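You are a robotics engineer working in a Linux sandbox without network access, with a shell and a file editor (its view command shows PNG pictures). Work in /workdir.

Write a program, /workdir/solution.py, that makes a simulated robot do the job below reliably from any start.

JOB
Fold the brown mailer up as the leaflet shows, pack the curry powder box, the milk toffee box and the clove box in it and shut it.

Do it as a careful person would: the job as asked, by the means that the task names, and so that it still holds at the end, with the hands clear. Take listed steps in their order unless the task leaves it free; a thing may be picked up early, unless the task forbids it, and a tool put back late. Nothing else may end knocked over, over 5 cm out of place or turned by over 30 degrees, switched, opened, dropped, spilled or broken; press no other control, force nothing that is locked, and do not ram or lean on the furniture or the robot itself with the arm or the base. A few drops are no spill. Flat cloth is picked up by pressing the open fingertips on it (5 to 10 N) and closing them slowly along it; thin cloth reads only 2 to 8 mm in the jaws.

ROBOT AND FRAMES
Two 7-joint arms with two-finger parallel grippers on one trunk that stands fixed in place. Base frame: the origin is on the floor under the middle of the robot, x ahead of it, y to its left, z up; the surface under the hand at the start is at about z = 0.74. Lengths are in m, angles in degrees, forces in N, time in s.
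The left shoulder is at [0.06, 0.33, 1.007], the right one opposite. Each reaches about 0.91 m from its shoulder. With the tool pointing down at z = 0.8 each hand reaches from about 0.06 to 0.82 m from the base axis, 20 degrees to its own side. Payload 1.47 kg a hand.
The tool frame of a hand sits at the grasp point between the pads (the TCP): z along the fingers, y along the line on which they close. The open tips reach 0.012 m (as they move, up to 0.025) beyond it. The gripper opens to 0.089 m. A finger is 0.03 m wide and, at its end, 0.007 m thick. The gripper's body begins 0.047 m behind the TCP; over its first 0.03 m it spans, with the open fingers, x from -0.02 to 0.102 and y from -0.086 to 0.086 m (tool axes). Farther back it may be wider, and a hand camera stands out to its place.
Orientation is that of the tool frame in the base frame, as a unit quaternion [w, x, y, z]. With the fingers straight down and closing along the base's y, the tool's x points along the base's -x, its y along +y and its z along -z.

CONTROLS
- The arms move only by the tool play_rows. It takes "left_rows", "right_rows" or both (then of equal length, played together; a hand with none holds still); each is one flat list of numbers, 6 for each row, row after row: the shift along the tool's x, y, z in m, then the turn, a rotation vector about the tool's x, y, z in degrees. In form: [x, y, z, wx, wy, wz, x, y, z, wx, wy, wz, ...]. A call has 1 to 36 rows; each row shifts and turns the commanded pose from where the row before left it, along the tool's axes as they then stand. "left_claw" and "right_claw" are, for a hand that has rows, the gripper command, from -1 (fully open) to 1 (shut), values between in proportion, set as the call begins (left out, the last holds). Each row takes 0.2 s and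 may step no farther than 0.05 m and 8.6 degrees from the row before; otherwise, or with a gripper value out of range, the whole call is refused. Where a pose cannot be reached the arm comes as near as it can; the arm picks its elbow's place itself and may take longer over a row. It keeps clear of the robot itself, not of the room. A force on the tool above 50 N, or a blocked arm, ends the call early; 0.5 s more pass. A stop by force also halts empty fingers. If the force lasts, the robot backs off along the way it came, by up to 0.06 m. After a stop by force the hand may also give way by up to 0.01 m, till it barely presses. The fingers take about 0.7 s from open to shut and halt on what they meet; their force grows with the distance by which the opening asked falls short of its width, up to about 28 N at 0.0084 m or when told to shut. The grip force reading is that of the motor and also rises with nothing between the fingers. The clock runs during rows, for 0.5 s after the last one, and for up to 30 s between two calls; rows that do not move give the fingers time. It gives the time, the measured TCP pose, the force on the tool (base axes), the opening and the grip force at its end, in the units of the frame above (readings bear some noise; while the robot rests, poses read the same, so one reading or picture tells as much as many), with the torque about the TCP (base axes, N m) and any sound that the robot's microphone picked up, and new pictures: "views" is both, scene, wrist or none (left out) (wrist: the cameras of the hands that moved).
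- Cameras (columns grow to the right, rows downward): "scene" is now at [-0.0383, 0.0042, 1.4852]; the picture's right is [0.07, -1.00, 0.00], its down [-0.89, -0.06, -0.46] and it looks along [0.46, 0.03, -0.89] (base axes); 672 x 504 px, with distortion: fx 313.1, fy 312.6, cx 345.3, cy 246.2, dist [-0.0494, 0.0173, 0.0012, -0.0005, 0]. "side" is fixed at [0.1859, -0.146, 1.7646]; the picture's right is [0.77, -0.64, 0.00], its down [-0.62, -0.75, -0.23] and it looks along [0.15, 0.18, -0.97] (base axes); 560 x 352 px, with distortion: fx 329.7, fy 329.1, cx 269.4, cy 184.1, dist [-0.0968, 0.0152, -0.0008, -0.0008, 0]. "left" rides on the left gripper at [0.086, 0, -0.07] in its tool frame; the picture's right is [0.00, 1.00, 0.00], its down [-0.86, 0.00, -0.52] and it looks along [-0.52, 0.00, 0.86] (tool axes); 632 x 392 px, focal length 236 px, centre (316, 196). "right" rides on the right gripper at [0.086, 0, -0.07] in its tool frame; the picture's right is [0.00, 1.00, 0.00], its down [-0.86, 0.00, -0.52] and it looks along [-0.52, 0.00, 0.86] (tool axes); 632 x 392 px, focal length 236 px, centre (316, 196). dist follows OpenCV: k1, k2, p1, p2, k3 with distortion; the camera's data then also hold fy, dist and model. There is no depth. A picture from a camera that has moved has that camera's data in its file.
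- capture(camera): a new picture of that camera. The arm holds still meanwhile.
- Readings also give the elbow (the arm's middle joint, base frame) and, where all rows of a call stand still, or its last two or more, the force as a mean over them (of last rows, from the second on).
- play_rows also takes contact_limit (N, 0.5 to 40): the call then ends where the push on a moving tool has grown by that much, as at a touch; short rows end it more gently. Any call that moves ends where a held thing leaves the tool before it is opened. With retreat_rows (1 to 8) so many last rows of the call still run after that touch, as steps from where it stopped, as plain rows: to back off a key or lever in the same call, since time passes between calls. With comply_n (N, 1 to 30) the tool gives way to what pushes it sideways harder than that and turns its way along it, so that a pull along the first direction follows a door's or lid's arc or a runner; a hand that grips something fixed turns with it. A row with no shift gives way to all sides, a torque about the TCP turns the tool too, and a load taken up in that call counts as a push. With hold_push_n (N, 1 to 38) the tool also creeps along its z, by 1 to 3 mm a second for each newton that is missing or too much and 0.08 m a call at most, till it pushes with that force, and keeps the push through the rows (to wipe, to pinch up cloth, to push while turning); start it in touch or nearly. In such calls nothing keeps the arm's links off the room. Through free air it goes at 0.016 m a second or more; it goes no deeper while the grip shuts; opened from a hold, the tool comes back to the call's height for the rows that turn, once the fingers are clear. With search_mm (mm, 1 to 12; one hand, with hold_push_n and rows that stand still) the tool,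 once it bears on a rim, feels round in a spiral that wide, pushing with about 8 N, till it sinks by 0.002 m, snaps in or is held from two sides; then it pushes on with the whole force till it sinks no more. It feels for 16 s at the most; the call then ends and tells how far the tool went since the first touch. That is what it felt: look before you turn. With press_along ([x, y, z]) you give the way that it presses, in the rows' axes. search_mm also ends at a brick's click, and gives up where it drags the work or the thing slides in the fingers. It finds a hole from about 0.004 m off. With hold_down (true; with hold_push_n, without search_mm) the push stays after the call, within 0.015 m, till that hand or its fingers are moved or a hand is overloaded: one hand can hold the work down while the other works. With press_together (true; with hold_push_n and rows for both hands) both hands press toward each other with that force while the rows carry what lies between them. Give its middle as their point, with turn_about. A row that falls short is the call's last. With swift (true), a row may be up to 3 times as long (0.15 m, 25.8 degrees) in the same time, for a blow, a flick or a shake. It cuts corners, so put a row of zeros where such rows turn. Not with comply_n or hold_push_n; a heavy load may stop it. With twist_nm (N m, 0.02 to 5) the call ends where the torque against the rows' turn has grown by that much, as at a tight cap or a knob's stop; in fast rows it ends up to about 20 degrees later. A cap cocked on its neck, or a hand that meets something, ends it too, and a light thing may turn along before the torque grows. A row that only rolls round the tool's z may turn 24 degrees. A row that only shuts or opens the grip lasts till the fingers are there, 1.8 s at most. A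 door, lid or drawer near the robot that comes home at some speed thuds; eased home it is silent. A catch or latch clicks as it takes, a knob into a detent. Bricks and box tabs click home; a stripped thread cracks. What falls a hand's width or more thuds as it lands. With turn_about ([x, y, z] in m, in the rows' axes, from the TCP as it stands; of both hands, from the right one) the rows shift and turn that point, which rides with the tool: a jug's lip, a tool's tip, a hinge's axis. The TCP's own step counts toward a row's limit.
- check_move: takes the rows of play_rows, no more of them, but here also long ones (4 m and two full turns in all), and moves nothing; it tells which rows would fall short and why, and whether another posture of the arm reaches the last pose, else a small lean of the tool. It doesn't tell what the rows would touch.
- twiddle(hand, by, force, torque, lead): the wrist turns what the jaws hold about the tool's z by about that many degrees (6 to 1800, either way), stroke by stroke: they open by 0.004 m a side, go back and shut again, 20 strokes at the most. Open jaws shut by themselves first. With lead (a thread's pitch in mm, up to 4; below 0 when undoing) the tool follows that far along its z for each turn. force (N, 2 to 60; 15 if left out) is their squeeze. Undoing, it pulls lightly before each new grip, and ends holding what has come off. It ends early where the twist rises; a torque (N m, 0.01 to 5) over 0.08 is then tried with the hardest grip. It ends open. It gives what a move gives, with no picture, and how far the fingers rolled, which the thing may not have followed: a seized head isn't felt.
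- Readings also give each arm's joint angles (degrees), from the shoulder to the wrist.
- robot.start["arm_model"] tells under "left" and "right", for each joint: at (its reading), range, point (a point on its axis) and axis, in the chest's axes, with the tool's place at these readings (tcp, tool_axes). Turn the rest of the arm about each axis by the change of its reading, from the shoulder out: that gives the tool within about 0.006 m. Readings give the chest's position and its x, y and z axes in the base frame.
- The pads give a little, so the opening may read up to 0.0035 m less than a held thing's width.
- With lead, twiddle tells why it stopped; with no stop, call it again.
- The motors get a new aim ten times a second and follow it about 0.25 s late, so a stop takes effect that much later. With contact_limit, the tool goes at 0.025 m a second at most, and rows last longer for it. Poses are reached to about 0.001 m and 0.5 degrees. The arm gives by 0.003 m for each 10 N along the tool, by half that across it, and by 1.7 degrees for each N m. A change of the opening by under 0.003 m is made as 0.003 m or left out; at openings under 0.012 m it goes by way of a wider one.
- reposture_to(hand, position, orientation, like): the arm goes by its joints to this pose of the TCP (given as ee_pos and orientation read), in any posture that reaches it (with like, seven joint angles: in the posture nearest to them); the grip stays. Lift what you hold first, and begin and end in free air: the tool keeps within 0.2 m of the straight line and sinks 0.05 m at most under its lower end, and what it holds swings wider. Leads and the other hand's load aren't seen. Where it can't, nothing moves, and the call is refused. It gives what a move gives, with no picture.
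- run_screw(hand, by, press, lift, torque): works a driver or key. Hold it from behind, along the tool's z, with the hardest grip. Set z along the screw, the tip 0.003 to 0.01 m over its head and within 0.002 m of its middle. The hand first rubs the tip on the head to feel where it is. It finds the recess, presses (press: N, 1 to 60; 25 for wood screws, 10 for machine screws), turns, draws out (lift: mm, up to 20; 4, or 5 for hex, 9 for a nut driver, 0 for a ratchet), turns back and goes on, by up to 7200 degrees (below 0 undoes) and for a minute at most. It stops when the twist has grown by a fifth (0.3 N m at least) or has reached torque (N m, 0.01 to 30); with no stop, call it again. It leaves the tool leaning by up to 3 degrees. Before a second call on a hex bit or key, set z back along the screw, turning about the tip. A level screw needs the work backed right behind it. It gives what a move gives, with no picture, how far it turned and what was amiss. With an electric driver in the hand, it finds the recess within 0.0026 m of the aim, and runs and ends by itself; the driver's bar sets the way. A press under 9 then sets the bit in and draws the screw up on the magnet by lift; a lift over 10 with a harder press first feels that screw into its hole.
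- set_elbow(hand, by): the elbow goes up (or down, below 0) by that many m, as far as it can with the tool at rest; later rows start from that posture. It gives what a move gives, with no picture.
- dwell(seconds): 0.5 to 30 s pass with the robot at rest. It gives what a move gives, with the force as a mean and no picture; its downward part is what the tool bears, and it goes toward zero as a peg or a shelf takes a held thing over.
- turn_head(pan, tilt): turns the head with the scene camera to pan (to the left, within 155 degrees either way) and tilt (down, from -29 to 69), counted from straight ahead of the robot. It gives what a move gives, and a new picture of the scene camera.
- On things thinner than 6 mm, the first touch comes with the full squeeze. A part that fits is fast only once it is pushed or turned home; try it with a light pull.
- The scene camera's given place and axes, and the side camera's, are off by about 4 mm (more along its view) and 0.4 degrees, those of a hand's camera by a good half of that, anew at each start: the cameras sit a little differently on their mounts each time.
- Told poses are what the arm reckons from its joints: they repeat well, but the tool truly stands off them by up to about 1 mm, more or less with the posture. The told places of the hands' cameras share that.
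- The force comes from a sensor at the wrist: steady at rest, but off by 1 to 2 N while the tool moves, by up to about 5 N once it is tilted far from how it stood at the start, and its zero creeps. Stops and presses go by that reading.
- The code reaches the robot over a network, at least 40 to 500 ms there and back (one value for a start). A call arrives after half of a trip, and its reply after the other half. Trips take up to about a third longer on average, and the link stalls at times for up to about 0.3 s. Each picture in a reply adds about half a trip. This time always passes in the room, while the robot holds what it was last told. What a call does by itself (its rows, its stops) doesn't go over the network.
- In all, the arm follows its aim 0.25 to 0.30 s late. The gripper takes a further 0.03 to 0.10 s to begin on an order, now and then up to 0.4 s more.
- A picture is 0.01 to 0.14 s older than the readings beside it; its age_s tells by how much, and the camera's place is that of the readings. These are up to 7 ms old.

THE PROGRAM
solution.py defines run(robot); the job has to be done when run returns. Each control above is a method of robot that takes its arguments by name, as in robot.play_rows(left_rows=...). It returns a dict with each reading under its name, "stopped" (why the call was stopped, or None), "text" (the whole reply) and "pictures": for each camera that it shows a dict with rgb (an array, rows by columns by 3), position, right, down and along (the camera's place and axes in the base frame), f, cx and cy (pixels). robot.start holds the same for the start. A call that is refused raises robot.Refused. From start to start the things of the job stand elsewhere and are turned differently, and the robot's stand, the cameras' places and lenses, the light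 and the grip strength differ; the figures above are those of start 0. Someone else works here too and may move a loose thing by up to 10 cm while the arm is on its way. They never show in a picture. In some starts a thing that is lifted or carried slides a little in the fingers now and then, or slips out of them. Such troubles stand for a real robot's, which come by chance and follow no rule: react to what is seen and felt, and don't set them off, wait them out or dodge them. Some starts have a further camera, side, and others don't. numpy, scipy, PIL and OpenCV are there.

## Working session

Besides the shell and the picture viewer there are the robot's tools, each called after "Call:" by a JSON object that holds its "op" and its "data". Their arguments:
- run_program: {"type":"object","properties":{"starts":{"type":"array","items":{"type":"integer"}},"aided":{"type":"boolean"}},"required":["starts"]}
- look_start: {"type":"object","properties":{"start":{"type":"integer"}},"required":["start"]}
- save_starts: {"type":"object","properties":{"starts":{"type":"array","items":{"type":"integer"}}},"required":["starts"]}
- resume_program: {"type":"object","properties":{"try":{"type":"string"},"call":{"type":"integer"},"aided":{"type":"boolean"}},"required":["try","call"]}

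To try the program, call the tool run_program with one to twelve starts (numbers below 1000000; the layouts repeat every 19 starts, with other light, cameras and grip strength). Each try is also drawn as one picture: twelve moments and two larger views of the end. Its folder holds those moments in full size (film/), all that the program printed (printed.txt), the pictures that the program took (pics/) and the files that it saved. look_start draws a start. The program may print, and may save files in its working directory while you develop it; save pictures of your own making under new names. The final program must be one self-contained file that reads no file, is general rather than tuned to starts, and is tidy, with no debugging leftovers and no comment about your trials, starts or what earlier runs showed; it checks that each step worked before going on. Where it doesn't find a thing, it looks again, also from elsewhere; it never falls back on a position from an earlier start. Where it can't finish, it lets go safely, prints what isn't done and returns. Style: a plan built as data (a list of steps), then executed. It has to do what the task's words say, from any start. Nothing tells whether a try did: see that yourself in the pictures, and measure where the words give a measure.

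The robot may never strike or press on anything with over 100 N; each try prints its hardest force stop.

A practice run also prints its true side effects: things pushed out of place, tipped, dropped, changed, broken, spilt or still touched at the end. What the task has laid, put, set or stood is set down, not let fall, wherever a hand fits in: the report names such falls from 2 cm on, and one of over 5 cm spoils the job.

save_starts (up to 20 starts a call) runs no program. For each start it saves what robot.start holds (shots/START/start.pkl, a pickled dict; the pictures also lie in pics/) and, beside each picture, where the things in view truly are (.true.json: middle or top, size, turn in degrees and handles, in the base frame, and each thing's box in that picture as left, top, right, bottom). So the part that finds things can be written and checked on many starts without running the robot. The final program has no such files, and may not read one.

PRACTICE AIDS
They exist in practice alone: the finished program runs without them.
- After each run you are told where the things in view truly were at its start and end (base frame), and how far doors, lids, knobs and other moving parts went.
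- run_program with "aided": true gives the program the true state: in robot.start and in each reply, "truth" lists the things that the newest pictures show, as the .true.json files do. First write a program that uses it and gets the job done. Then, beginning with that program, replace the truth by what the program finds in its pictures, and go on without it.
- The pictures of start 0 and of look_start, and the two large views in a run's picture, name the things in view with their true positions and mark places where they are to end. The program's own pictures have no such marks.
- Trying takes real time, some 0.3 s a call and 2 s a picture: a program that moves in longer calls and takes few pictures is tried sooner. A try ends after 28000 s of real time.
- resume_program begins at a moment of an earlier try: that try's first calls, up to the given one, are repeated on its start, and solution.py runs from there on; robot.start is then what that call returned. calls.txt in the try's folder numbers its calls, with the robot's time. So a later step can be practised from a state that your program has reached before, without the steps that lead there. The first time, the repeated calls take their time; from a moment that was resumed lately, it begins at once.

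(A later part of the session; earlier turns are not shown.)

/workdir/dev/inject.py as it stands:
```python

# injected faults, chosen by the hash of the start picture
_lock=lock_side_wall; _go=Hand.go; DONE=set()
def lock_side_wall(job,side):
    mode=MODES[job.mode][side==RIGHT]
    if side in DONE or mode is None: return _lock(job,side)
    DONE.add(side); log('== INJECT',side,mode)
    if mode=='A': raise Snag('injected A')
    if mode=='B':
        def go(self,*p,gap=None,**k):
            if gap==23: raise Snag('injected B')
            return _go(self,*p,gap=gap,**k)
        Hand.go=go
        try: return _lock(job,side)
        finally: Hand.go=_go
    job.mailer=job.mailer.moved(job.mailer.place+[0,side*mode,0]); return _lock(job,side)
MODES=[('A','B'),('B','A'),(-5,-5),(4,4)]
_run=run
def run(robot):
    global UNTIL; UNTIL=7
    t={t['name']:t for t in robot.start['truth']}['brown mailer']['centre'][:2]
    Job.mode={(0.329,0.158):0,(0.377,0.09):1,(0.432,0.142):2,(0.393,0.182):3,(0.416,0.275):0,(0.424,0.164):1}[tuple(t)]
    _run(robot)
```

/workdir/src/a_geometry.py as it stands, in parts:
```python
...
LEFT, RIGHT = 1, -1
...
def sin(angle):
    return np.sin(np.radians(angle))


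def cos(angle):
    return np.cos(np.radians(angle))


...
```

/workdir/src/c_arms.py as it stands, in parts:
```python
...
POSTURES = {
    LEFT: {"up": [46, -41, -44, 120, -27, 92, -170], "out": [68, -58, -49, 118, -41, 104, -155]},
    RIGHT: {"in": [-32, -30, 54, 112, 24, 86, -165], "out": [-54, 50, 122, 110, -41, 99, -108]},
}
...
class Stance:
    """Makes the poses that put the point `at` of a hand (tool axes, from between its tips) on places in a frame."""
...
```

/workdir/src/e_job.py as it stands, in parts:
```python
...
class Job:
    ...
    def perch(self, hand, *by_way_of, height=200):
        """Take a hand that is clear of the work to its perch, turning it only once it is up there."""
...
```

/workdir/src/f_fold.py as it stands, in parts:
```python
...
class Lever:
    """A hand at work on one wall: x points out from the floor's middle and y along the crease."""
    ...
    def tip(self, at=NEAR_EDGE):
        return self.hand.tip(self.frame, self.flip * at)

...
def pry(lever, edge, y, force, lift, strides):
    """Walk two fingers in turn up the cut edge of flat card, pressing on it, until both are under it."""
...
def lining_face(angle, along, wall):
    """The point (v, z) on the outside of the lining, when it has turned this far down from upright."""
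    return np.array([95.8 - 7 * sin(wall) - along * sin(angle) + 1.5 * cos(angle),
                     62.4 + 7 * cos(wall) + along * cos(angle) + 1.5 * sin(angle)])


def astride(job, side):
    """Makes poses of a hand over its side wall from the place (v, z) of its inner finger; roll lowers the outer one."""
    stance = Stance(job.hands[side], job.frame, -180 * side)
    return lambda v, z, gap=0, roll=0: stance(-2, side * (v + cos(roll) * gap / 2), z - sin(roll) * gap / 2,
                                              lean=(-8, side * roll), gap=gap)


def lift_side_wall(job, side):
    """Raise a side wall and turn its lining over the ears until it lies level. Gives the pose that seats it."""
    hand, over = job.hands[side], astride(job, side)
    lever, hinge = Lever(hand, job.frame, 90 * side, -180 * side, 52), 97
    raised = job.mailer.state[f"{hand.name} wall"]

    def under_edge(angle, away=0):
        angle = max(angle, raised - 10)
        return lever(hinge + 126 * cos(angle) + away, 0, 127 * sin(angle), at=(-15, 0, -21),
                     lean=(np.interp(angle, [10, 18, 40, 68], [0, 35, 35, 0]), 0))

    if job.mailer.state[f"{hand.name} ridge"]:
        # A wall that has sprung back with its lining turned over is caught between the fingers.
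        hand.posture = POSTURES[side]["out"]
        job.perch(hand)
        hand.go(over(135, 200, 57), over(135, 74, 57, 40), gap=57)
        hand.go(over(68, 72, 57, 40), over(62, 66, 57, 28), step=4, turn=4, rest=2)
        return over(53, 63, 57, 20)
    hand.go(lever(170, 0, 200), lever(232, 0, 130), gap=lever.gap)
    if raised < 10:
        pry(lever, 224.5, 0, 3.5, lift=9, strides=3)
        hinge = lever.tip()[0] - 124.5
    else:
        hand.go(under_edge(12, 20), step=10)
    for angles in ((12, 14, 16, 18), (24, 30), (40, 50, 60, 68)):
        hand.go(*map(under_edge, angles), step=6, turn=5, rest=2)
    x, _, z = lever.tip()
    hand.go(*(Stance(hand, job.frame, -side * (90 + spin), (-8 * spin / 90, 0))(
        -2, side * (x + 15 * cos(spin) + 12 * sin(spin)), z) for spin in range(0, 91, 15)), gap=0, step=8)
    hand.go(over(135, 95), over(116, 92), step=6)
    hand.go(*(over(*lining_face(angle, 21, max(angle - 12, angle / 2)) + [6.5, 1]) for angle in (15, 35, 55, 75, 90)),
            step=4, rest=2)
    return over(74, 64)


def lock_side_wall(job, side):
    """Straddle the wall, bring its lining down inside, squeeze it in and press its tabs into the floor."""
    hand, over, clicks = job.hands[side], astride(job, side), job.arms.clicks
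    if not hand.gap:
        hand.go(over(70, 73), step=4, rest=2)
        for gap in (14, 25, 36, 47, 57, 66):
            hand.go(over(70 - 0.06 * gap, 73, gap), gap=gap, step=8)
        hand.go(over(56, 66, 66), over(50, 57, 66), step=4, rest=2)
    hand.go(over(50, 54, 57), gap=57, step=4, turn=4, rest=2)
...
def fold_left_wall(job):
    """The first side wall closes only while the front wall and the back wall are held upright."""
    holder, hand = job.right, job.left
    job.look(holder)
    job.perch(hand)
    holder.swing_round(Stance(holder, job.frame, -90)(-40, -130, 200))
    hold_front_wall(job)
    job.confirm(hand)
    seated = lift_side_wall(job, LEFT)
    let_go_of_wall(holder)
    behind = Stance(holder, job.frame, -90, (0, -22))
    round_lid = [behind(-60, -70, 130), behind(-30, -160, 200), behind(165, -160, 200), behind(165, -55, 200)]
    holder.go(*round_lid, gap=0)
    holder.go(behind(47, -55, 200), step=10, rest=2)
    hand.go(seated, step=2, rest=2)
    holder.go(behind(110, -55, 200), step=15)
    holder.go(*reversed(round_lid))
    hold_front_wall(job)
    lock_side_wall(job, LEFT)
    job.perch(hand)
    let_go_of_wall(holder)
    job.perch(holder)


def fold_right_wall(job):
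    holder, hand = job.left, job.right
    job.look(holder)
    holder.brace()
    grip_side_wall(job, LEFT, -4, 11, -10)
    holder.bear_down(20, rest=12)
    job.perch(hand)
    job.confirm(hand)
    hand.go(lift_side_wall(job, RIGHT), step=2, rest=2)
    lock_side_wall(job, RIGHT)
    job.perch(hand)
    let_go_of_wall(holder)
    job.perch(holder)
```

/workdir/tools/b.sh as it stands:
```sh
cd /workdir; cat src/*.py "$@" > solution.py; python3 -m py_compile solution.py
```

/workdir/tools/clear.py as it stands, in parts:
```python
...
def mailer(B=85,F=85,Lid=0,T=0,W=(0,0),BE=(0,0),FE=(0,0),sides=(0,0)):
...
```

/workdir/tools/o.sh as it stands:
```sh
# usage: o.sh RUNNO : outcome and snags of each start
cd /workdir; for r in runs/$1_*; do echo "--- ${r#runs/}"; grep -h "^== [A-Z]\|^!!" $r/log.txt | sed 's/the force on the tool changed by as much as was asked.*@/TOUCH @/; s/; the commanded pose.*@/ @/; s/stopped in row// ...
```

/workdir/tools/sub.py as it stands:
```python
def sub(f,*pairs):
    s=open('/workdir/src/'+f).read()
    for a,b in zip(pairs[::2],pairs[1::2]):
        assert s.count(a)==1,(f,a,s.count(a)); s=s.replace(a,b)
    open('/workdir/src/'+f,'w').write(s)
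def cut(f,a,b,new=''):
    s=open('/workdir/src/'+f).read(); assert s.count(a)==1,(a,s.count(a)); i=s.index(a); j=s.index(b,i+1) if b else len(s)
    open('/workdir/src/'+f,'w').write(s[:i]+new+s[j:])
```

```bash
cd /workdir && python3 - <<'PY'
exec(open('tools/sub.py').read())
cut('f_fold.py','def lift_side_wall(job, side):','def lock_side_wall(job, side):','''def lift_side_wall(job, side):
    """Raise a side wall by the edge of its lining, and end with the shut fingers behind it."""
    hand = job.hands[side]
    lever, hinge = Lever(hand, job.frame, 90 * side, -180 * side, 52), 97
    raised = job.mailer.state[f"{hand.name} wall"]

    def under_edge(angle, away=0):
        angle = max(angle, raised - 10)
        return lever(hinge + 126 * cos(angle) + away, 0, 127 * sin(angle), at=(-15, 0, -21),
                     lean=(np.interp(angle, [10, 18, 40, 68], [0, 35, 35, 0]), 0))

    hand.go(lever(170, 0, 200), lever(232, 0, 130), gap=lever.gap)
    if raised < 10:
        pry(lever, 224.5, 0, 3.5, lift=9, strides=3)
        hinge = lever.tip()[0] - 124.5
    else:
        hand.go(under_edge(12, 20), step=10)
    for angles in ((12, 14, 16, 18), (24, 30), (40, 50, 60, 68)):
        hand.go(*map(under_edge, angles), step=6, turn=5, rest=2)
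    x, _, z = lever.tip()
    hand.go(*(Stance(hand, job.frame, -side * (90 + spin), (-8 * spin / 90, 0))(
        -2, side * (x + 15 * cos(spin) + 12 * sin(spin)), z) for spin in range(0, 91, 15)), gap=0, step=8)


def turn_lining_over(job, side):
    """Bring a side wall up and its lining over the ears until it lies level. Gives the pose that seats it."""
    hand, over = job.hands[side], astride(job, side)
    if job.mailer.state[f"{hand.name} lining"] > 30:
        # A finger slides off a lining that is already curled, so a wall that has sprung back is caught between both.
        hand.posture = POSTURES[side]["out"]
        job.perch(hand)
        hand.go(over(135, 200, 57), over(135, 74, 57, 40), gap=57)
        hand.go(over(68, 72, 57, 40), over(62, 66, 57, 28), step=4, turn=4, rest=2)
        return over(53, 63, 57, 20)
    if job.mailer.state[f"{hand.name} ridge"]:
        hand.go(over(170, 200), over(170, 85), gap=0)
    else:
        lift_side_wall(job, side)
    hand.go(over(135, 95), over(116, 92), step=6)
    hand.go(*(over(*lining_face(angle, 21, max(angle - 12, angle / 2)) + [6.5, 1]) for angle in (15, 35, 55, 75, 90)),
            step=4, rest=2)
    return over(74, 64)


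''')
sub('f_fold.py','seated = lift_side_wall(job, LEFT)','seated = turn_lining_over(job, LEFT)','hand.go(lift_side_wall(job, RIGHT), step=2','hand.go(turn_lining_over(job, RIGHT), step=2')
s=open('dev/inject.py').read()
s=s[:s.index('MODES=')]+'''MODES=[('A','A'),('B','A'),('A','B')]
_run=run
def run(robot):
    t={t['name']:t for t in robot.start['truth']}['brown mailer']['centre'][:2]
    Job.mode=round(t[0]*1000)%3
    _run(robot)
'''
open('dev/inject2.py','w').write(s)
PY
diff keep/src_085/f_fold.py src/f_fold.py | head -120; sh tools/b.sh dev/hook.py dev/drive.py dev/inject2.py
```

```text
288,290c288,291
<     """Makes poses of a hand over its side wall, from the place (v, z) of its inner finger and the opening."""
<     stance = Stance(job.hands[side], job.frame, -180 * side, (-8, 0))
<     return lambda v, z, gap=0: stance(-2, side * (v + gap / 2), z, gap=gap)
---
>     """Makes poses of a hand over its side wall from the place (v, z) of its inner finger; roll lowers the outer one."""
>     stance = Stance(job.hands[side], job.frame, -180 * side)
>     return lambda v, z, gap=0, roll=0: stance(-2, side * (v + cos(roll) * gap / 2), z - sin(roll) * gap / 2,
>                                               lean=(-8, side * roll), gap=gap)
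294,295c295,296
<     """Raise a side wall and turn its lining over the ears until it lies level."""
<     hand, over = job.hands[side], astride(job, side)
---
>     """Raise a side wall by the edge of its lining, and end with the shut fingers behind it."""
>     hand = job.hands[side]
304,308d304
<     if job.mailer.state[f"{hand.name} ridge"]:
<         # A wall that has sprung back with its lining turned over only needs stroking in again.
<         hand.go(over(165, 200), over(165, 90), gap=0)
<         hand.go(over(135, 82), over(112, 76), over(92, 72), over(75, 66), step=4, rest=2)
<         return
319a316,331
> 
> 
> def turn_lining_over(job, side):
>     """Bring a side wall up and its lining over the ears until it lies level. Gives the pose that seats it."""
>     hand, over = job.hands[side], astride(job, side)
>     if job.mailer.state[f"{hand.name} lining"] > 30:
>         # A finger slides off a lining that is already curled, so a wall that has sprung back is caught between both.
>         hand.posture = POSTURES[side]["out"]
>         job.perch(hand)
>         hand.go(over(135, 200, 57), over(135, 74, 57, 40), gap=57)
>         hand.go(over(68, 72, 57, 40), over(62, 66, 57, 28), step=4, turn=4, rest=2)
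>         return over(53, 63, 57, 20)
>     if job.mailer.state[f"{hand.name} ridge"]:
>         hand.go(over(170, 200), over(170, 85), gap=0)
>     else:
>         lift_side_wall(job, side)
322a335
>     return over(74, 64)
328,330c341,346
<     hand.go(over(70, 73), step=4, rest=2)
<     for gap in (14, 25, 36, 47, 57, 66):
<         hand.go(over(70 - 0.06 * gap, 73, gap), gap=gap, step=8)
---
>     if not hand.gap:
>         hand.go(over(70, 73), step=4, rest=2)
>         for gap in (14, 25, 36, 47, 57, 66):
>             hand.go(over(70 - 0.06 * gap, 73, gap), gap=gap, step=8)
>         hand.go(over(56, 66, 66), over(50, 57, 66), step=4, rest=2)
>     hand.go(over(50, 54, 57), gap=57, step=4, turn=4, rest=2)
337,338d352
<     hand.go(over(56, 66, 66), over(50, 57, 66), step=4, rest=2)
<     hand.go(over(50, 54, 57), gap=57, step=4, rest=2)
365c379
<     lift_side_wall(job, LEFT)
---
>     seated = turn_lining_over(job, LEFT)
371c385
<     hand.go(astride(job, LEFT)(74, 64), step=2, rest=2)
---
>     hand.go(seated, step=2, rest=2)
389,390c403
<     lift_side_wall(job, RIGHT)
<     hand.go(astride(job, RIGHT)(74, 64), step=2, rest=2)
---
>     hand.go(turn_lining_over(job, RIGHT), step=2, rest=2)
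```

Call:
{"op": "run_program", "data": {"starts": [214,215,216,217,218,219], "aided": true}}

```text
start 214: the program ran to its end; ended at 1696 s after 751 calls; force stops 0; side effects: none; picture: runs/092_start214/film.png
truly, at the start (base frame, m): brown mailer middle [0.365, 0.168, 0.741], turned -102.0 degrees; curry powder box middle [0.295, -0.126, 0.75], turned 116.0 degrees; brown mailer inside top [0.369, 0.167, 0.743], turned -102.0 degrees; milk toffee box middle [0.62, -0.108, 0.749], turned -75.0 degrees; clove box middle [0.452, -0.088, 0.749], turned -144.0 degrees; brown mailer right inner wall middle [0.325, -0.021, 0.741], turned to 0.0 degrees (shut 90.0, open 0.0); brown mailer back wall middle [0.451, 0.15, 0.741], turned to -0.0 degrees (shut 90.0, open 0.0); brown mailer right back ear middle [0.425, 0.035, 0.741], turned to 0.0 degrees (shut 90.0, open 0.0); cup lid middle [0.485, -0.322, 0.746], turned 90.0 degrees; brown mailer left back ear middle [0.473, 0.265, 0.741], turned to 0.0 degrees (shut 90.0, open 0.0); brown mailer right lid wing middle [0.512, 0.028, 0.741], turned to 0.0 degrees (shut 90.0, open 0.0); brown mailer left outer wall middle [0.391, 0.292, 0.741], turned to -0.0 degrees (shut 90.0, open 0.0); brown mailer right wall top middle [0.332, 0.011, 0.741], turned to 0.0 degrees (shut 90.0, open 0.0); cup lid middle [0.567, -0.3, 0.746], turned 90.0 degrees; brown mailer left wall top middle [0.399, 0.325, 0.741], turned to 0.0 degrees (shut 90.0, open 0.0); brown mailer front wall middle [0.28, 0.186, 0.741], turned to 0.0 degrees (shut 90.0, open 0.0)
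truly, at the end (base frame, m): brown mailer middle [0.403, 0.151, 0.741], turned -81.0 degrees; curry powder box middle [0.399, 0.207, 0.753], turned -172.0 degrees; brown mailer inside top [0.407, 0.152, 0.743], turned -81.0 degrees; milk toffee box middle [0.41, 0.101, 0.752], turned 9.0 degrees; clove box middle [0.408, 0.153, 0.752], turned 8.0 degrees; brown mailer left wall top middle [0.389, 0.243, 0.803], turned to 87.4 degrees (shut 90.0, open 0.0); brown mailer right wall top middle [0.417, 0.06, 0.803], turned to 83.9 degrees (shut 90.0, open 0.0); brown mailer left lid wing middle [0.391, 0.235, 0.778], turned to 90.6 degrees (shut 90.0, open 0.0); brown mailer right lid wing middle [0.416, 0.068, 0.778], turned to 89.0 degrees (shut 90.0, open 0.0); brown mailer left outer wall middle [0.389, 0.246, 0.772], turned to 89.5 degrees (shut 90.0, open 0.0); brown mailer left inner wall middle [0.39, 0.239, 0.773], turned to 92.0 degrees (shut 90.0, open 0.0); brown mailer right outer wall middle [0.417, 0.057, 0.772], turned to 89.6 degrees (shut 90.0, open 0.0); brown mailer left front ear middle [0.358, 0.238, 0.771], turned to 89.5 degrees (shut 90.0, open 0.0); brown mailer right inner wall middle [0.416, 0.064, 0.773], turned to 95.4 degrees (shut 90.0, open 0.0); brown mailer right front ear middle [0.385, 0.055, 0.771], turned to 89.5 degrees (shut 90.0, open 0.0); brown mailer left back ear middle [0.42, 0.248, 0.77], turned to 89.5 degrees (shut 90.0, open 0.0)
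truly, parts that move: brown mailer right inner wall turns from 90 (shut) to 0 (open) degrees: 0 at the start, 0 to 109.6 on the way, 95.4 at the end; brown mailer back wall turns from 90 (shut) to 0 (open) degrees: -0 at the start, -0 to 146.3 on the way, 91.2 at the end; brown mailer right back ear turns from 90 (shut) to 0 (open) degrees: 0 at the start, -22.8 to 133.6 on the way, 89.5 at the end; brown mailer left back ear turns from 90 (shut) to 0 (open) degrees: 0 at the start, -22.8 to 134.9 on the way, 89.5 at the end; brown mailer right lid wing turns from 90 (shut) to 0 (open) degrees: 0 at the start, 0 to 151 on the way, 89 at the end; brown mailer left outer wall turns from 90 (shut) to 0 (open) degrees: -0 at the start, -0 to 90.4 on the way, 89.5 at the end; brown mailer right wall top turns from 90 (shut) to 0 (open) degrees: 0 at the start, -1.1 to 98.4 on the way, 83.9 at the end; brown mailer left wall top turns from 90 (shut) to 0 (open) degrees: 0 at the start, 0 to 98.9 on the way, 87.4 at the end

start 215: the program ran to its end; ended at 1477 s after 755 calls; force stops 0; side effects: none; picture: runs/092_start215/film.png
truly, at the start (base frame, m): brown mailer middle [0.373, 0.201, 0.741], turned -100.0 degrees; curry powder box middle [0.313, -0.089, 0.75], turned 121.0 degrees; brown mailer inside top [0.377, 0.2, 0.743], turned -100.0 degrees; milk toffee box middle [0.53, -0.024, 0.749], turned -25.0 degrees; clove box middle [0.469, -0.117, 0.749], turned -96.0 degrees; brown mailer right inner wall middle [0.34, 0.01, 0.741], turned to 0.0 degrees (shut 90.0, open 0.0); brown mailer right back ear middle [0.437, 0.071, 0.741], turned to 0.0 degrees (shut 90.0, open 0.0); brown mailer right wall top middle [0.345, 0.043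, 0.741], turned to 0.0 degrees (shut 90.0, open 0.0); brown mailer right lid wing middle [0.525, 0.066, 0.741], turned to 0.0 degrees (shut 90.0, open 0.0); brown mailer back wall middle [0.459, 0.186, 0.741], turned to -0.0 degrees (shut 90.0, open 0.0); brown mailer right outer wall middle [0.351, 0.076, 0.741], turned to -0.0 degrees (shut 90.0, open 0.0); brown mailer left outer wall middle [0.394, 0.326, 0.741], turned to -0.0 degrees (shut 90.0, open 0.0); brown mailer left back ear middle [0.477, 0.302, 0.741], turned to 0.0 degrees (shut 90.0, open 0.0); brown mailer front wall middle [0.287, 0.216, 0.741], turned to 0.0 degrees (shut 90.0, open 0.0); cup lid middle [0.485, -0.322, 0.746], turned 90.0 degrees; brown mailer left wall top middle [0.4, 0.359, 0.741], turned to 0.0 degrees (shut 90.0, open 0.0)
truly, at the end (base frame, m): brown mailer middle [0.401, 0.166, 0.741], turned -88.0 degrees; curry powder box middle [0.405, 0.222, 0.753], turned -179.0 degrees; brown mailer inside top [0.405, 0.166, 0.743], turned -88.0 degrees; milk toffee box middle [0.405, 0.111, 0.752], turned 5.0 degrees; clove box middle [0.404, 0.165, 0.752], turned 1.0 degrees; brown mailer left wall top middle [0.398, 0.259, 0.803], turned to 87.2 degrees (shut 90.0, open 0.0); brown mailer right wall top middle [0.403, 0.073, 0.802], turned to 93.9 degrees (shut 90.0, open 0.0); brown mailer left lid wing middle [0.399, 0.251, 0.778], turned to 89.7 degrees (shut 90.0, open 0.0); brown mailer right lid wing middle [0.404, 0.081, 0.778], turned to 88.1 degrees (shut 90.0, open 0.0); brown mailer left outer wall middle [0.398, 0.262, 0.772], turned to 89.6 degrees (shut 90.0, open 0.0); brown mailer right outer wall middle [0.403, 0.07, 0.772], turned to 89.6 degrees (shut 90.0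, open 0.0); brown mailer left inner wall middle [0.398, 0.255, 0.773], turned to 92.2 degrees (shut 90.0, open 0.0); brown mailer left front ear middle [0.366, 0.258, 0.771], turned to 89.5 degrees (shut 90.0, open 0.0); brown mailer right front ear middle [0.371, 0.073, 0.771], turned to 89.5 degrees (shut 90.0, open 0.0); brown mailer right inner wall middle [0.403, 0.077, 0.772], turned to 86.3 degrees (shut 90.0, open 0.0); brown mailer left back ear middle [0.429, 0.26, 0.77], turned to 89.5 degrees (shut 90.0, open 0.0)
truly, parts that move: brown mailer right inner wall turns from 90 (shut) to 0 (open) degrees: 0 at the start, 0 to 109.3 on the way, 86.3 at the end; brown mailer right back ear turns from 90 (shut) to 0 (open) degrees: 0 at the start, -21.9 to 131.7 on the way, 89.5 at the end; brown mailer right wall top turns from 90 (shut) to 0 (open) degrees: 0 at the start, -1 to 99.5 on the way, 93.9 at the end; brown mailer right lid wing turns from 90 (shut) to 0 (open) degrees: 0 at the start, 0 to 146.5 on the way, 88.1 at the end; brown mailer back wall turns from 90 (shut) to 0 (open) degrees: -0 at the start, -0 to 146.1 on the way, 91.2 at the end; brown mailer right outer wall turns from 90 (shut) to 0 (open) degrees: -0 at the start, -1.7 to 90.4 on the way, 89.6 at the end; brown mailer left outer wall turns from 90 (shut) to 0 (open) degrees: -0 at the start, -0 to 90.4 on the way, 89.6 at the end; brown mailer left back ear turns from 90 (shut) to 0 (open) degrees: 0 at the start, -21.9 to 134.8 on the way, 89.5 at the end

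start 216: the program ran to its end; ended at 1536 s after 721 calls; force stops 0; side effects: none; picture: runs/092_start216/film.png
truly, at the start (base frame, m): brown mailer middle [0.323, 0.092, 0.741], turned -88.0 degrees; curry powder box middle [0.294, -0.196, 0.75], turned -86.0 degrees; brown mailer inside top [0.327, 0.092, 0.743], turned -88.0 degrees; milk toffee box middle [0.381, -0.247, 0.749], turned 159.0 degrees; clove box middle [0.592, -0.241, 0.749], turned 134.0 degrees; cup lid middle [0.535, -0.422, 0.746], turned 90.0 degrees; brown mailer right inner wall middle [0.33, -0.102, 0.741], turned to 0.0 degrees (shut 90.0, open 0.0); cup lid middle [0.617, -0.4, 0.746], turned 90.0 degrees; brown mailer back wall middle [0.41, 0.095, 0.741], turned to -0.0 degrees (shut 90.0, open 0.0); brown mailer right wall top middle [0.329, -0.069, 0.741], turned to 0.0 degrees (shut 90.0, open 0.0); brown mailer right back ear middle [0.413, -0.023, 0.741], turned to 0.0 degrees (shut 90.0, open 0.0); brown mailer lid middle [0.495, 0.098, 0.741], turned to -0.0 degrees (shut 90.0, open 0.0); cup lid middle [0.531, -0.504, 0.746], turned 90.0 degrees; brown mailer right outer wall middle [0.328, -0.035, 0.741], turned to -0.0 degrees (shut 90.0, open 0.0); brown mailer left back ear middle [0.404, 0.212, 0.741], turned to 0.0 degrees (shut 90.0, open 0.0); brown mailer right lid wing middle [0.5, -0.009, 0.741], turned to 0.0 degrees (shut 90.0, open 0.0)
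truly, at the end (base frame, m): brown mailer middle [0.374, 0.107, 0.741], turned -85.0 degrees; curry powder box middle [0.373, 0.164, 0.753], turned 4.0 degrees; brown mailer inside top [0.378, 0.108, 0.743], turned -85.0 degrees; milk toffee box middle [0.378, 0.052, 0.752], turned -175.0 degrees; clove box middle [0.375, 0.108, 0.752], turned -175.0 degrees; brown mailer right wall top middle [0.382, 0.015, 0.803], turned to 88.3 degrees (shut 90.0, open 0.0); brown mailer left wall top middle [0.367, 0.2, 0.803], turned to 85.9 degrees (shut 90.0, open 0.0); brown mailer right lid wing middle [0.382, 0.023, 0.778], turned to 90.1 degrees (shut 90.0, open 0.0); brown mailer left lid wing middle [0.368, 0.192, 0.778], turned to 89.1 degrees (shut 90.0, open 0.0); brown mailer right outer wall middle [0.382, 0.012, 0.772], turned to 89.5 degrees (shut 90.0, open 0.0); brown mailer left outer wall middle [0.366, 0.203, 0.772], turned to 89.6 degrees (shut 90.0, open 0.0); brown mailer right inner wall middle [0.381, 0.019, 0.773], turned to 91.0 degrees (shut 90.0, open 0.0); brown mailer right front ear middle [0.35, 0.012, 0.771], turned to 89.5 degrees (shut 90.0, open 0.0); brown mailer left inner wall middle [0.367, 0.196, 0.773], turned to 93.4 degrees (shut 90.0, open 0.0); brown mailer left front ear middle [0.335, 0.197, 0.771], turned to 89.5 degrees (shut 90.0, open 0.0); brown mailer right back ear middle [0.412, 0.018, 0.77], turned to 89.5 degrees (shut 90.0, open 0.0)
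truly, parts that move: brown mailer right inner wall turns from 90 (shut) to 0 (open) degrees: 0 at the start, 0 to 109 on the way, 91 at the end; brown mailer back wall turns from 90 (shut) to 0 (open) degrees: -0 at the start, -0.1 to 146.4 on the way, 91.2 at the end; brown mailer right wall top turns from 90 (shut) to 0 (open) degrees: 0 at the start, -1.1 to 99.1 on the way, 88.3 at the end; brown mailer right back ear turns from 90 (shut) to 0 (open) degrees: 0 at the start, -22.9 to 132.8 on the way, 89.5 at the end; brown mailer lid turns from 90 (shut) to 0 (open) degrees: -0 at the start, -1 to 91.2 on the way, 91.1 at the end; brown mailer right outer wall turns from 90 (shut) to 0 (open) degrees: -0 at the start, -2.2 to 90.4 on the way, 89.5 at the end; brown mailer left back ear turns from 90 (shut) to 0 (open) degrees: 0 at the start, -22.9 to 133.6 on the way, 89.5 at the end; brown mailer right lid wing turns from 90 (shut) to 0 (open) degrees: 0 at the start, 0 to 153.8 on the way, 90.1 at the end

start 217: the program ran to its end; ended at 161 s after 119 calls; force stops 0; side effects: none; picture: runs/092_start217/film.png
truly, at the start (base frame, m): brown mailer middle [0.331, 0.185, 0.741], turned -84.0 degrees; curry powder box middle [0.589, -0.056, 0.75], turned -118.0 degrees; brown mailer inside top [0.335, 0.186, 0.743], turned -84.0 degrees; milk toffee box middle [0.368, -0.068, 0.749], turned -158.0 degrees; clove box middle [0.468, -0.082, 0.749], turned 108.0 degrees; brown mailer left lid wing middle [0.493, 0.309, 0.741], turned to 0.0 degrees (shut 90.0, open 0.0); brown mailer left back ear middle [0.405, 0.31, 0.741], turned to 0.0 degrees (shut 90.0, open 0.0); brown mailer lid middle [0.503, 0.202, 0.741], turned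 to -0.0 degrees (shut 90.0, open 0.0); press spindle middle [0.545, 0.555, 0.789], turned 0.0 degrees; brown mailer tuck flap middle [0.584, 0.21, 0.741], turned to -0.0 degrees (shut 90.0, open 0.0); brown mailer back wall middle [0.418, 0.194, 0.741], turned to -0.0 degrees (shut 90.0, open 0.0); brown mailer left outer wall middle [0.319, 0.311, 0.741], turned to -0.0 degrees (shut 90.0, open 0.0); brown mailer left wall top middle [0.316, 0.345, 0.741], turned to 0.0 degrees (shut 90.0, open 0.0); spindle holder middle [0.545, 0.555, 0.766], turned -90.0 degrees; brown mailer left inner wall middle [0.312, 0.378, 0.741], turned to 0.0 degrees (shut 90.0, open 0.0); wing nut middle [0.425, 0.565, 0.752], turned -70.0 degrees
truly, at the end (base frame, m): brown mailer middle [0.331, 0.185, 0.741], turned -84.0 degrees; curry powder box middle [0.589, -0.056, 0.75], turned -118.0 degrees; brown mailer inside top [0.335, 0.186, 0.743], turned -84.0 degrees; milk toffee box middle [0.368, -0.068, 0.749], turned -158.0 degrees; clove box middle [0.468, -0.082, 0.749], turned 108.0 degrees; cup lid middle [0.535, -0.272, 0.746], turned 90.0 degrees; cup lid middle [0.531, -0.354, 0.746], turned 90.0 degrees; brown mailer right inner wall middle [0.35, -0.007, 0.741], turned to -0.0 degrees (shut 90.0, open 0.0); brown mailer right wall top middle [0.347, 0.026, 0.741], turned to -0.0 degrees (shut 90.0, open 0.0); cup lid middle [0.617, -0.25, 0.746], turned 90.0 degrees; brown mailer right outer wall middle [0.344, 0.059, 0.741], turned to 0.0 degrees (shut 90.0, open 0.0); brown mailer right back ear middle [0.428, 0.077, 0.741], turned to 0.0 degrees (shut 90.0, open 0.0); brown mailer right front ear middle [0.258, 0.06, 0.741], turned to -0.0 degrees (shut 90.0,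 open 0.0); cup lid middle [0.535, -0.435, 0.746], turned 90.0 degrees; brown mailer right lid wing middle [0.514, 0.096, 0.741], turned to 0.0 degrees (shut 90.0, open 0.0); brown mailer back wall middle [0.418, 0.194, 0.741], turned to 0.0 degrees (shut 90.0, open 0.0)
truly, parts that move: brown mailer left lid wing turns from 90 (shut) to 0 (open) degrees: 0 at the start, 0 to 0 on the way, 0 at the end; brown mailer left back ear turns from 90 (shut) to 0 (open) degrees: 0 at the start, 0 to 0 on the way, 0 at the end; brown mailer lid turns from 90 (shut) to 0 (open) degrees: -0 at the start, -0 to -0 on the way, -0 at the end; brown mailer tuck flap turns from 90 (shut) to 0 (open) degrees: -0 at the start, -0 to -0 on the way, -0 at the end; brown mailer back wall turns from 90 (shut) to 0 (open) degrees: -0 at the start, -0 to -0 on the way, 0 at the end; brown mailer left outer wall turns from 90 (shut) to 0 (open) degrees: -0 at the start, -0 to -0 on the way, 0 at the end; brown mailer left wall top turns from 90 (shut) to 0 (open) degrees: 0 at the start, 0 to 0 on the way, -0 at the end; brown mailer left inner wall turns from 90 (shut) to 0 (open) degrees: 0 at the start, 0 to 0 on the way, -0 at the end

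start 218: the program ran to its end; ended at 1566 s after 732 calls; force stops 0; side effects: none; picture: runs/092_start218/film.png
truly, at the start (base frame, m): brown mailer middle [0.337, 0.163, 0.741], turned -98.0 degrees; curry powder box middle [0.524, -0.062, 0.75], turned 18.0 degrees; brown mailer inside top [0.341, 0.162, 0.743], turned -98.0 degrees; milk toffee box middle [0.406, -0.136, 0.749], turned 9.0 degrees; clove box middle [0.547, -0.166, 0.749], turned -154.0 degrees; brown mailer back wall middle [0.423, 0.151, 0.741], turned to -0.0 degrees (shut 90.0, open 0.0); brown mailer left back ear middle [0.437, 0.268, 0.741], turned to 0.0 degrees (shut 90.0, open 0.0); brown mailer left outer wall middle [0.354, 0.288, 0.741], turned to -0.0 degrees (shut 90.0, open 0.0); brown mailer lid middle [0.508, 0.14, 0.741], turned to -0.0 degrees (shut 90.0, open 0.0); brown mailer left lid wing middle [0.523, 0.245, 0.741], turned to 0.0 degrees (shut 90.0, open 0.0); brown mailer left wall top middle [0.358, 0.322, 0.741], turned to 0.0 degrees (shut 90.0, open 0.0); brown mailer left inner wall middle [0.363, 0.355, 0.741], turned to 0.0 degrees (shut 90.0, open 0.0); brown mailer front wall middle [0.251, 0.174, 0.741], turned to 0.0 degrees (shut 90.0, open 0.0); brown mailer right back ear middle [0.406, 0.035, 0.741], turned to 0.0 degrees (shut 90.0, open 0.0); brown mailer left front ear middle [0.268, 0.291, 0.741], turned to -0.0 degrees (shut 90.0, open 0.0); brown mailer right lid wing middle [0.494, 0.033, 0.741], turned to 0.0 degrees (shut 90.0, open 0.0)
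truly, at the end (base frame, m): brown mailer middle [0.399, 0.148, 0.741], turned -78.0 degrees; curry powder box middle [0.393, 0.202, 0.753], turned 11.0 degrees; brown mailer inside top [0.403, 0.148, 0.743], turned -78.0 degrees; milk toffee box middle [0.411, 0.093, 0.752], turned 13.0 degrees; clove box middle [0.394, 0.145, 0.752], turned 12.0 degrees; brown mailer left wall top middle [0.379, 0.238, 0.803], turned to 84.1 degrees (shut 90.0, open 0.0); brown mailer right wall top middle [0.419, 0.057, 0.803], turned to 85.5 degrees (shut 90.0, open 0.0); brown mailer left lid wing middle [0.381, 0.23, 0.778], turned to 89.9 degrees (shut 90.0, open 0.0); brown mailer right lid wing middle [0.417, 0.066, 0.778], turned to 91.1 degrees (shut 90.0, open 0.0); brown mailer left outer wall middle [0.378, 0.241, 0.772], turned to 89.6 degrees (shut 90.0, open 0.0); brown mailer left inner wall middle [0.38, 0.234, 0.773], turned to 95.2 degrees (shut 90.0, open 0.0); brown mailer right outer wall middle [0.419, 0.054, 0.772], turned to 89.6 degrees (shut 90.0, open 0.0); brown mailer left front ear middle [0.348, 0.231, 0.771], turned to 89.5 degrees (shut 90.0, open 0.0); brown mailer right inner wall middle [0.418, 0.061, 0.773], turned to 93.8 degrees (shut 90.0, open 0.0); brown mailer right front ear middle [0.388, 0.05, 0.771], turned to 89.5 degrees (shut 90.0, open 0.0); brown mailer left back ear middle [0.409, 0.245, 0.77], turned to 89.5 degrees (shut 90.0, open 0.0)
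truly, parts that move: brown mailer back wall turns from 90 (shut) to 0 (open) degrees: -0 at the start, -0 to 146.2 on the way, 91.2 at the end; brown mailer left back ear turns from 90 (shut) to 0 (open) degrees: 0 at the start, -22.4 to 133 on the way, 89.5 at the end; brown mailer left outer wall turns from 90 (shut) to 0 (open) degrees: -0 at the start, -0 to 90.4 on the way, 89.6 at the end; brown mailer lid turns from 90 (shut) to 0 (open) degrees: -0 at the start, -0.8 to 91.2 on the way, 91.1 at the end; brown mailer left lid wing turns from 90 (shut) to 0 (open) degrees: 0 at the start, 0 to 153.3 on the way, 89.9 at the end; brown mailer left wall top turns from 90 (shut) to 0 (open) degrees: 0 at the start, 0 to 99.1 on the way, 84.1 at the end; brown mailer left inner wall turns from 90 (shut) to 0 (open) degrees: 0 at the start, 0 to 109.5 on the way, 95.2 at the end; brown mailer front wall turns from 90 (shut) to 0 (open) degrees: 0 at the start, 0 to 143 on the way, 89.2 at the end

start 219: the program ran to its end; ended at 1485 s after 762 calls; force stops 0; side effects: none; picture: runs/092_start219/film.png
truly, at the start (base frame, m): brown mailer middle [0.397, 0.142, 0.741], turned -60.0 degrees; curry powder box middle [0.383, -0.155, 0.75], turned 84.0 degrees; brown mailer inside top [0.4, 0.144, 0.743], turned -60.0 degrees; milk toffee box middle [0.517, -0.117, 0.749], turned 173.0 degrees; clove box middle [0.527, -0.213, 0.749], turned -154.0 degrees; cup lid middle [0.535, -0.372, 0.746], turned 90.0 degrees; cup lid middle [0.617, -0.35, 0.746], turned 90.0 degrees; cup lid middle [0.531, -0.454, 0.746], turned 90.0 degrees; brown mailer back wall middle [0.473, 0.186, 0.741], turned to -0.0 degrees (shut 90.0, open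 0.0); brown mailer right inner wall middle [0.494, -0.026, 0.741], turned to 0.0 degrees (shut 90.0, open 0.0); brown mailer left back ear middle [0.413, 0.287, 0.741], turned to 0.0 degrees (shut 90.0, open 0.0); brown mailer left outer wall middle [0.334, 0.252, 0.741], turned to -0.0 degrees (shut 90.0, open 0.0); brown mailer lid middle [0.546, 0.228, 0.741], turned to -0.0 degrees (shut 90.0, open 0.0); brown mailer front wall middle [0.322, 0.099, 0.741], turned to 0.0 degrees (shut 90.0, open 0.0); brown mailer right wall top middle [0.477, 0.003, 0.741], turned to 0.0 degrees (shut 90.0, open 0.0); brown mailer right back ear middle [0.53, 0.083, 0.741], turned to 0.0 degrees (shut 90.0, open 0.0)
truly, at the end (base frame, m): brown mailer middle [0.391, 0.132, 0.741], turned -90.0 degrees; curry powder box middle [0.395, 0.188, 0.753], turned 179.0 degrees; brown mailer inside top [0.395, 0.132, 0.743], turned -90.0 degrees; milk toffee box middle [0.392, 0.077, 0.752], turned -179.0 degrees; clove box middle [0.393, 0.133, 0.752], turned 0.0 degrees; brown mailer right wall top middle [0.391, 0.039, 0.803], turned to 85.9 degrees (shut 90.0, open 0.0); brown mailer left wall top middle [0.392, 0.225, 0.803], turned to 86.4 degrees (shut 90.0, open 0.0); brown mailer right lid wing middle [0.391, 0.048, 0.778], turned to 90.5 degrees (shut 90.0, open 0.0); brown mailer left lid wing middle [0.393, 0.216, 0.778], turned to 90.3 degrees (shut 90.0, open 0.0); brown mailer right outer wall middle [0.391, 0.036, 0.772], turned to 89.6 degrees (shut 90.0, open 0.0); brown mailer left outer wall middle [0.392, 0.228, 0.772], turned to 89.6 degrees (shut 90.0, open 0.0); brown mailer right inner wall middle [0.391, 0.043, 0.773], turned to 93.4 degrees (shut 90.0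, open 0.0); brown mailer right front ear middle [0.359, 0.04, 0.771], turned to 89.5 degrees (shut 90.0, open 0.0); brown mailer left inner wall middle [0.392, 0.221, 0.773], turned to 92.9 degrees (shut 90.0, open 0.0); brown mailer left front ear middle [0.36, 0.225, 0.771], turned to 89.5 degrees (shut 90.0, open 0.0); brown mailer right back ear middle [0.422, 0.039, 0.77], turned to 89.5 degrees (shut 90.0, open 0.0)
truly, parts that move: brown mailer back wall turns from 90 (shut) to 0 (open) degrees: -0 at the start, -0 to 146.1 on the way, 91.2 at the end; brown mailer right inner wall turns from 90 (shut) to 0 (open) degrees: 0 at the start, 0 to 106.7 on the way, 93.4 at the end; brown mailer left back ear turns from 90 (shut) to 0 (open) degrees: 0 at the start, -22.2 to 132.6 on the way, 89.5 at the end; brown mailer left outer wall turns from 90 (shut) to 0 (open) degrees: -0 at the start, -0 to 90.4 on the way, 89.6 at the end; brown mailer lid turns from 90 (shut) to 0 (open) degrees: -0 at the start, -1.3 to 91.2 on the way, 91.1 at the end; brown mailer front wall turns from 90 (shut) to 0 (open) degrees: 0 at the start, 0 to 144.4 on the way, 89.2 at the end; brown mailer right wall top turns from 90 (shut) to 0 (open) degrees: 0 at the start, -1 to 99.5 on the way, 85.9 at the end; brown mailer right back ear turns from 90 (shut) to 0 (open) degrees: 0 at the start, -22.2 to 134.1 on the way, 89.5 at the end
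```

```bash
cd /workdir && sh tools/o.sh 092 | head -50; cut -c1-200 runs/092_start217/log.txt | head -40
```

```text
--- 092_start214
== INJECT 1 A
!! fold and lock the left wall: injected A @ 297 fold_left_wall:1316 lock_side_wall:1873
== INJECT -1 B
!! fold and lock the right wall: injected B @ 437 fold_right_wall:1331 lock_side_wall:1879 lock_side_wall:1286 go:1876
== END lW=91 rW=89
--- 092_start215
== INJECT 1 B
!! fold and lock the left wall: injected B @ 309 fold_left_wall:1316 lock_side_wall:1879 lock_side_wall:1286 go:1876
== INJECT -1 A
!! fold and lock the right wall: injected A @ 425 fold_right_wall:1331 lock_side_wall:1873
== END lW=90 rW=88
--- 092_start216
== INJECT 1 A
!! fold and lock the left wall: injected A @ 299 fold_left_wall:1316 lock_side_wall:1873
== INJECT -1 B
!! fold and lock the right wall: injected B @ 426 fold_right_wall:1331 lock_side_wall:1879 lock_side_wall:1286 go:1876
== END lW=89 rW=90
--- 092_start217
!! find the blank and the boxes: the mailer does not look as it should @ 23 survey:904 look:857
!! find the blank and the boxes:  8 (left hand): the arm was blocked (arm near the other arm) @ 46 survey:915 go:468 play:606
!! find the blank and the boxes: the mailer does not look as it should @ 72 survey:904 look:857
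!! find the blank and the boxes: the left hand did not get where it was sent @ 87 survey:907 go:468 play:616
!! find the blank and the boxes: the mailer does not look as it should @ 115 survey:904 look:857
== GAVE UP 
--- 092_start218
== INJECT 1 B
!! fold and lock the left wall: injected B @ 307 fold_left_wall:1316 lock_side_wall:1879 lock_side_wall:1286 go:1876
== INJECT -1 A
!! fold and lock the right wall: injected A @ 424 fold_right_wall:1331 lock_side_wall:1873
== END lW=90 rW=91
--- 092_start219
== INJECT 1 B
!! fold and lock the left wall: injected B @ 330 fold_left_wall:1316 lock_side_wall:1879 lock_side_wall:1286 go:1876
== INJECT -1 A
!! fold and lock the right wall: injected A @ 458 fold_right_wall:1331 lock_side_wall:1873
== END lW=90 rW=90
== 0 find the blank and the boxes n 0 t 0
6 stand_aside l[-269.2 -23.2 331.7] F[-0.1 -0. 0.2] r[268.2 24.3 333.6] F[-0.3 -0.1 0. ]  
7 perch l[-199.9 24.6 319.2] F[0. 0. 0.1] g0.0 ERR[-109 190 -1 0 0 0] J[89 94 -151 95 89 151 175]  
8 perch l[-199.8 24.7 319.1] F[-0.2 -0.1 0.1] ERR[-109 190 119 0 0 0] J[89 94 -150 95 89 151 175]  
   >> 9 l [ 332.1 -286.4  -64.1] err [   0.8 -471.8  -69.9] sup 0.05 [2.6 2.5 0.8] 
10 perch l[-199.8 24.7 319. ] F[0. 0. 0.1] g0.0 ERR[-109 190 49 0 0 0] J[89 94 -150 95 89 151 175]  
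   >> 11 l [ 328.4 -291.3  -62.7] err [  -2.9 -476.6  -68.5] sup 0.07 [2.2 2.3 0.7] 
12 stand_aside l[-199.8 24.7 319. ] F[-0.1 0.1 0.1] ERR[42 -73 -1 0 0 0] J[89 94 -150 95 89 151 175] r[269.3 23.2 332.9] F[-0.3 -0.2 0.1]  
18 perch l[-131.5 -311.6 317.6] F[0.1 0. 0.1] g0.0 ERR[-134 455 -2 -1 0 -1] J[89 94 -150 95 89 151 175]  
19 perch l[-131. -310.6 315.5] F[0. 0. 0.1] ERR[-134 454 46 -1 0 -1] J[89 94 -150 95 89 150 175]  
   >> 20 l [ 402.8 -389.2 -177.4] err [  71.5 -574.5 -183.2] sup 0.06 [1.3 6.  1. ] 
   >> 21 l [ 402.5 -389.  -177.4] err [  71.2 -574.3 -183.2] sup 0.06 [1.4 6.1 0.9] 
   >> 22 l [ 397.  -387.5 -179.9] err [  65.7 -572.9 -185.7] sup 0.07 [1.4 9.9 1.1] 
   >> 23 l [ 397.5 -389.  -179.9] err [  66.2 -574.3 -185.7] sup 0.08 [1.3 5.7 1.1] 
!! find the blank and the boxes: the mailer does not look as it should @ 23 survey:904 look:857
24 perch l[-129.6 -310.2 314.6] F[0. 0. 0.1] g0.0 ERR[-135 453 -1 0 0 -1] J[89 94 -150 94 89 150 175]  
25 perch l[-129.2 -309.3 313.4] F[0. 0.1 0. ] ERR[-135 452 43 -1 0 -1] J[90 95 -150 94 89 150 176]  
26 perch r[-19.5 -149.3 319.5] F[-0.2 0. 0.1] g0.0  
27 perch r[-19.1 -150.3 269.1] F[0. 0. 0.2]  
29 stand_aside l[-9.5 -216.2 312.5] F[0. 0. 0.1] ERR[10 -487 -8 -1 1 -2] J[89 94 -150 94 89 150 175] r[-41.5 -405.8 273.4] F[0.1 -0. 0. ] ERR[-6 -138 -47 0 0 0] J[64 -46 -29 138 -20 85 -135]  
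30 perch l[-19.9 149.9 319.1] F[-0.1 -0.2 0.2] g0.0  
31 perch l[-19.4 150.1 269.4] F[0.4 0.1 0.2]  
   >> 32 l [332.  192.    5.9] err [0.6 6.6 0.1] sup 0.75 [0.2 0.5 0.1] 
33 perch l[-19.9 150. 269.7] F[0.2 -0. 0.3] g0.0  
34 perch l[-19.1 149.6 199.3] F[0.3 0.5 0.2]  
   >> 35 l [332.1 192.6   5.8] err [0.7 7.2 0.1] sup 0.65 [0.2 0.4 0.1] 
36 survey l[20.7 38.8 44.8] F[0.1 -0.1 0.3]  
37 survey l[20.9 40.1 2.6] F[0.1 0.4 0.5] TOUCH 
38 survey l[20.7 40.1 203. ] F[0.1 0.1 0.1]  
39 survey l[4.7 45.8 312.1] F[0. 0. 0.] g88.8  
41 survey l[44.9 41.4 277.6] F[0. 0. 0.2] g88.8 ERR[-19 0 15 -29 0 0] J[59 110 -155 122 66 154 175]  
43 survey l[44.9 41.4 277.6] F[0.1 -0. 0.1] g88.8 ERR[-49 0 45 -119 0 0] J[59 109 -155 122 66 155 175]  
45 survey l[26.8 274.8 320.6] F[0.2 -0.1 0.2] g0.0  
46 survey r[-25.3 -179.8 303.2] F[-1.3 2. -0.4] g88.8 STOP stopped in row 8 (left hand): the arm was blocked (arm near the other arm); the commanded  
!! find the blank and the boxes: stopped in row 8 (left hand): the arm was blocked (arm near the other arm); the commanded pose is now the measured one @ 46 survey:915 go:468 play:606
47 perch l[-20.7 148.1 319.6] F[0.2 -0.3 0.2] g0.0  
48 perch l[-19.7 150.1 270.3] F[-0. -0.2 0.1]  
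49 perch r[-20.2 -154.8 293.8] F[0.3 0.9 0.5] g0.8  
50 perch r[-20.2 -151.4 268.7] F[0.1 0.2 0.3]  
56 stand_aside l[-221.5 -155.5 321.5] F[-0.2 -0.1 0. ] r[221.1 153. 319.2] F[-0.3 -0.1 0.3]  
```

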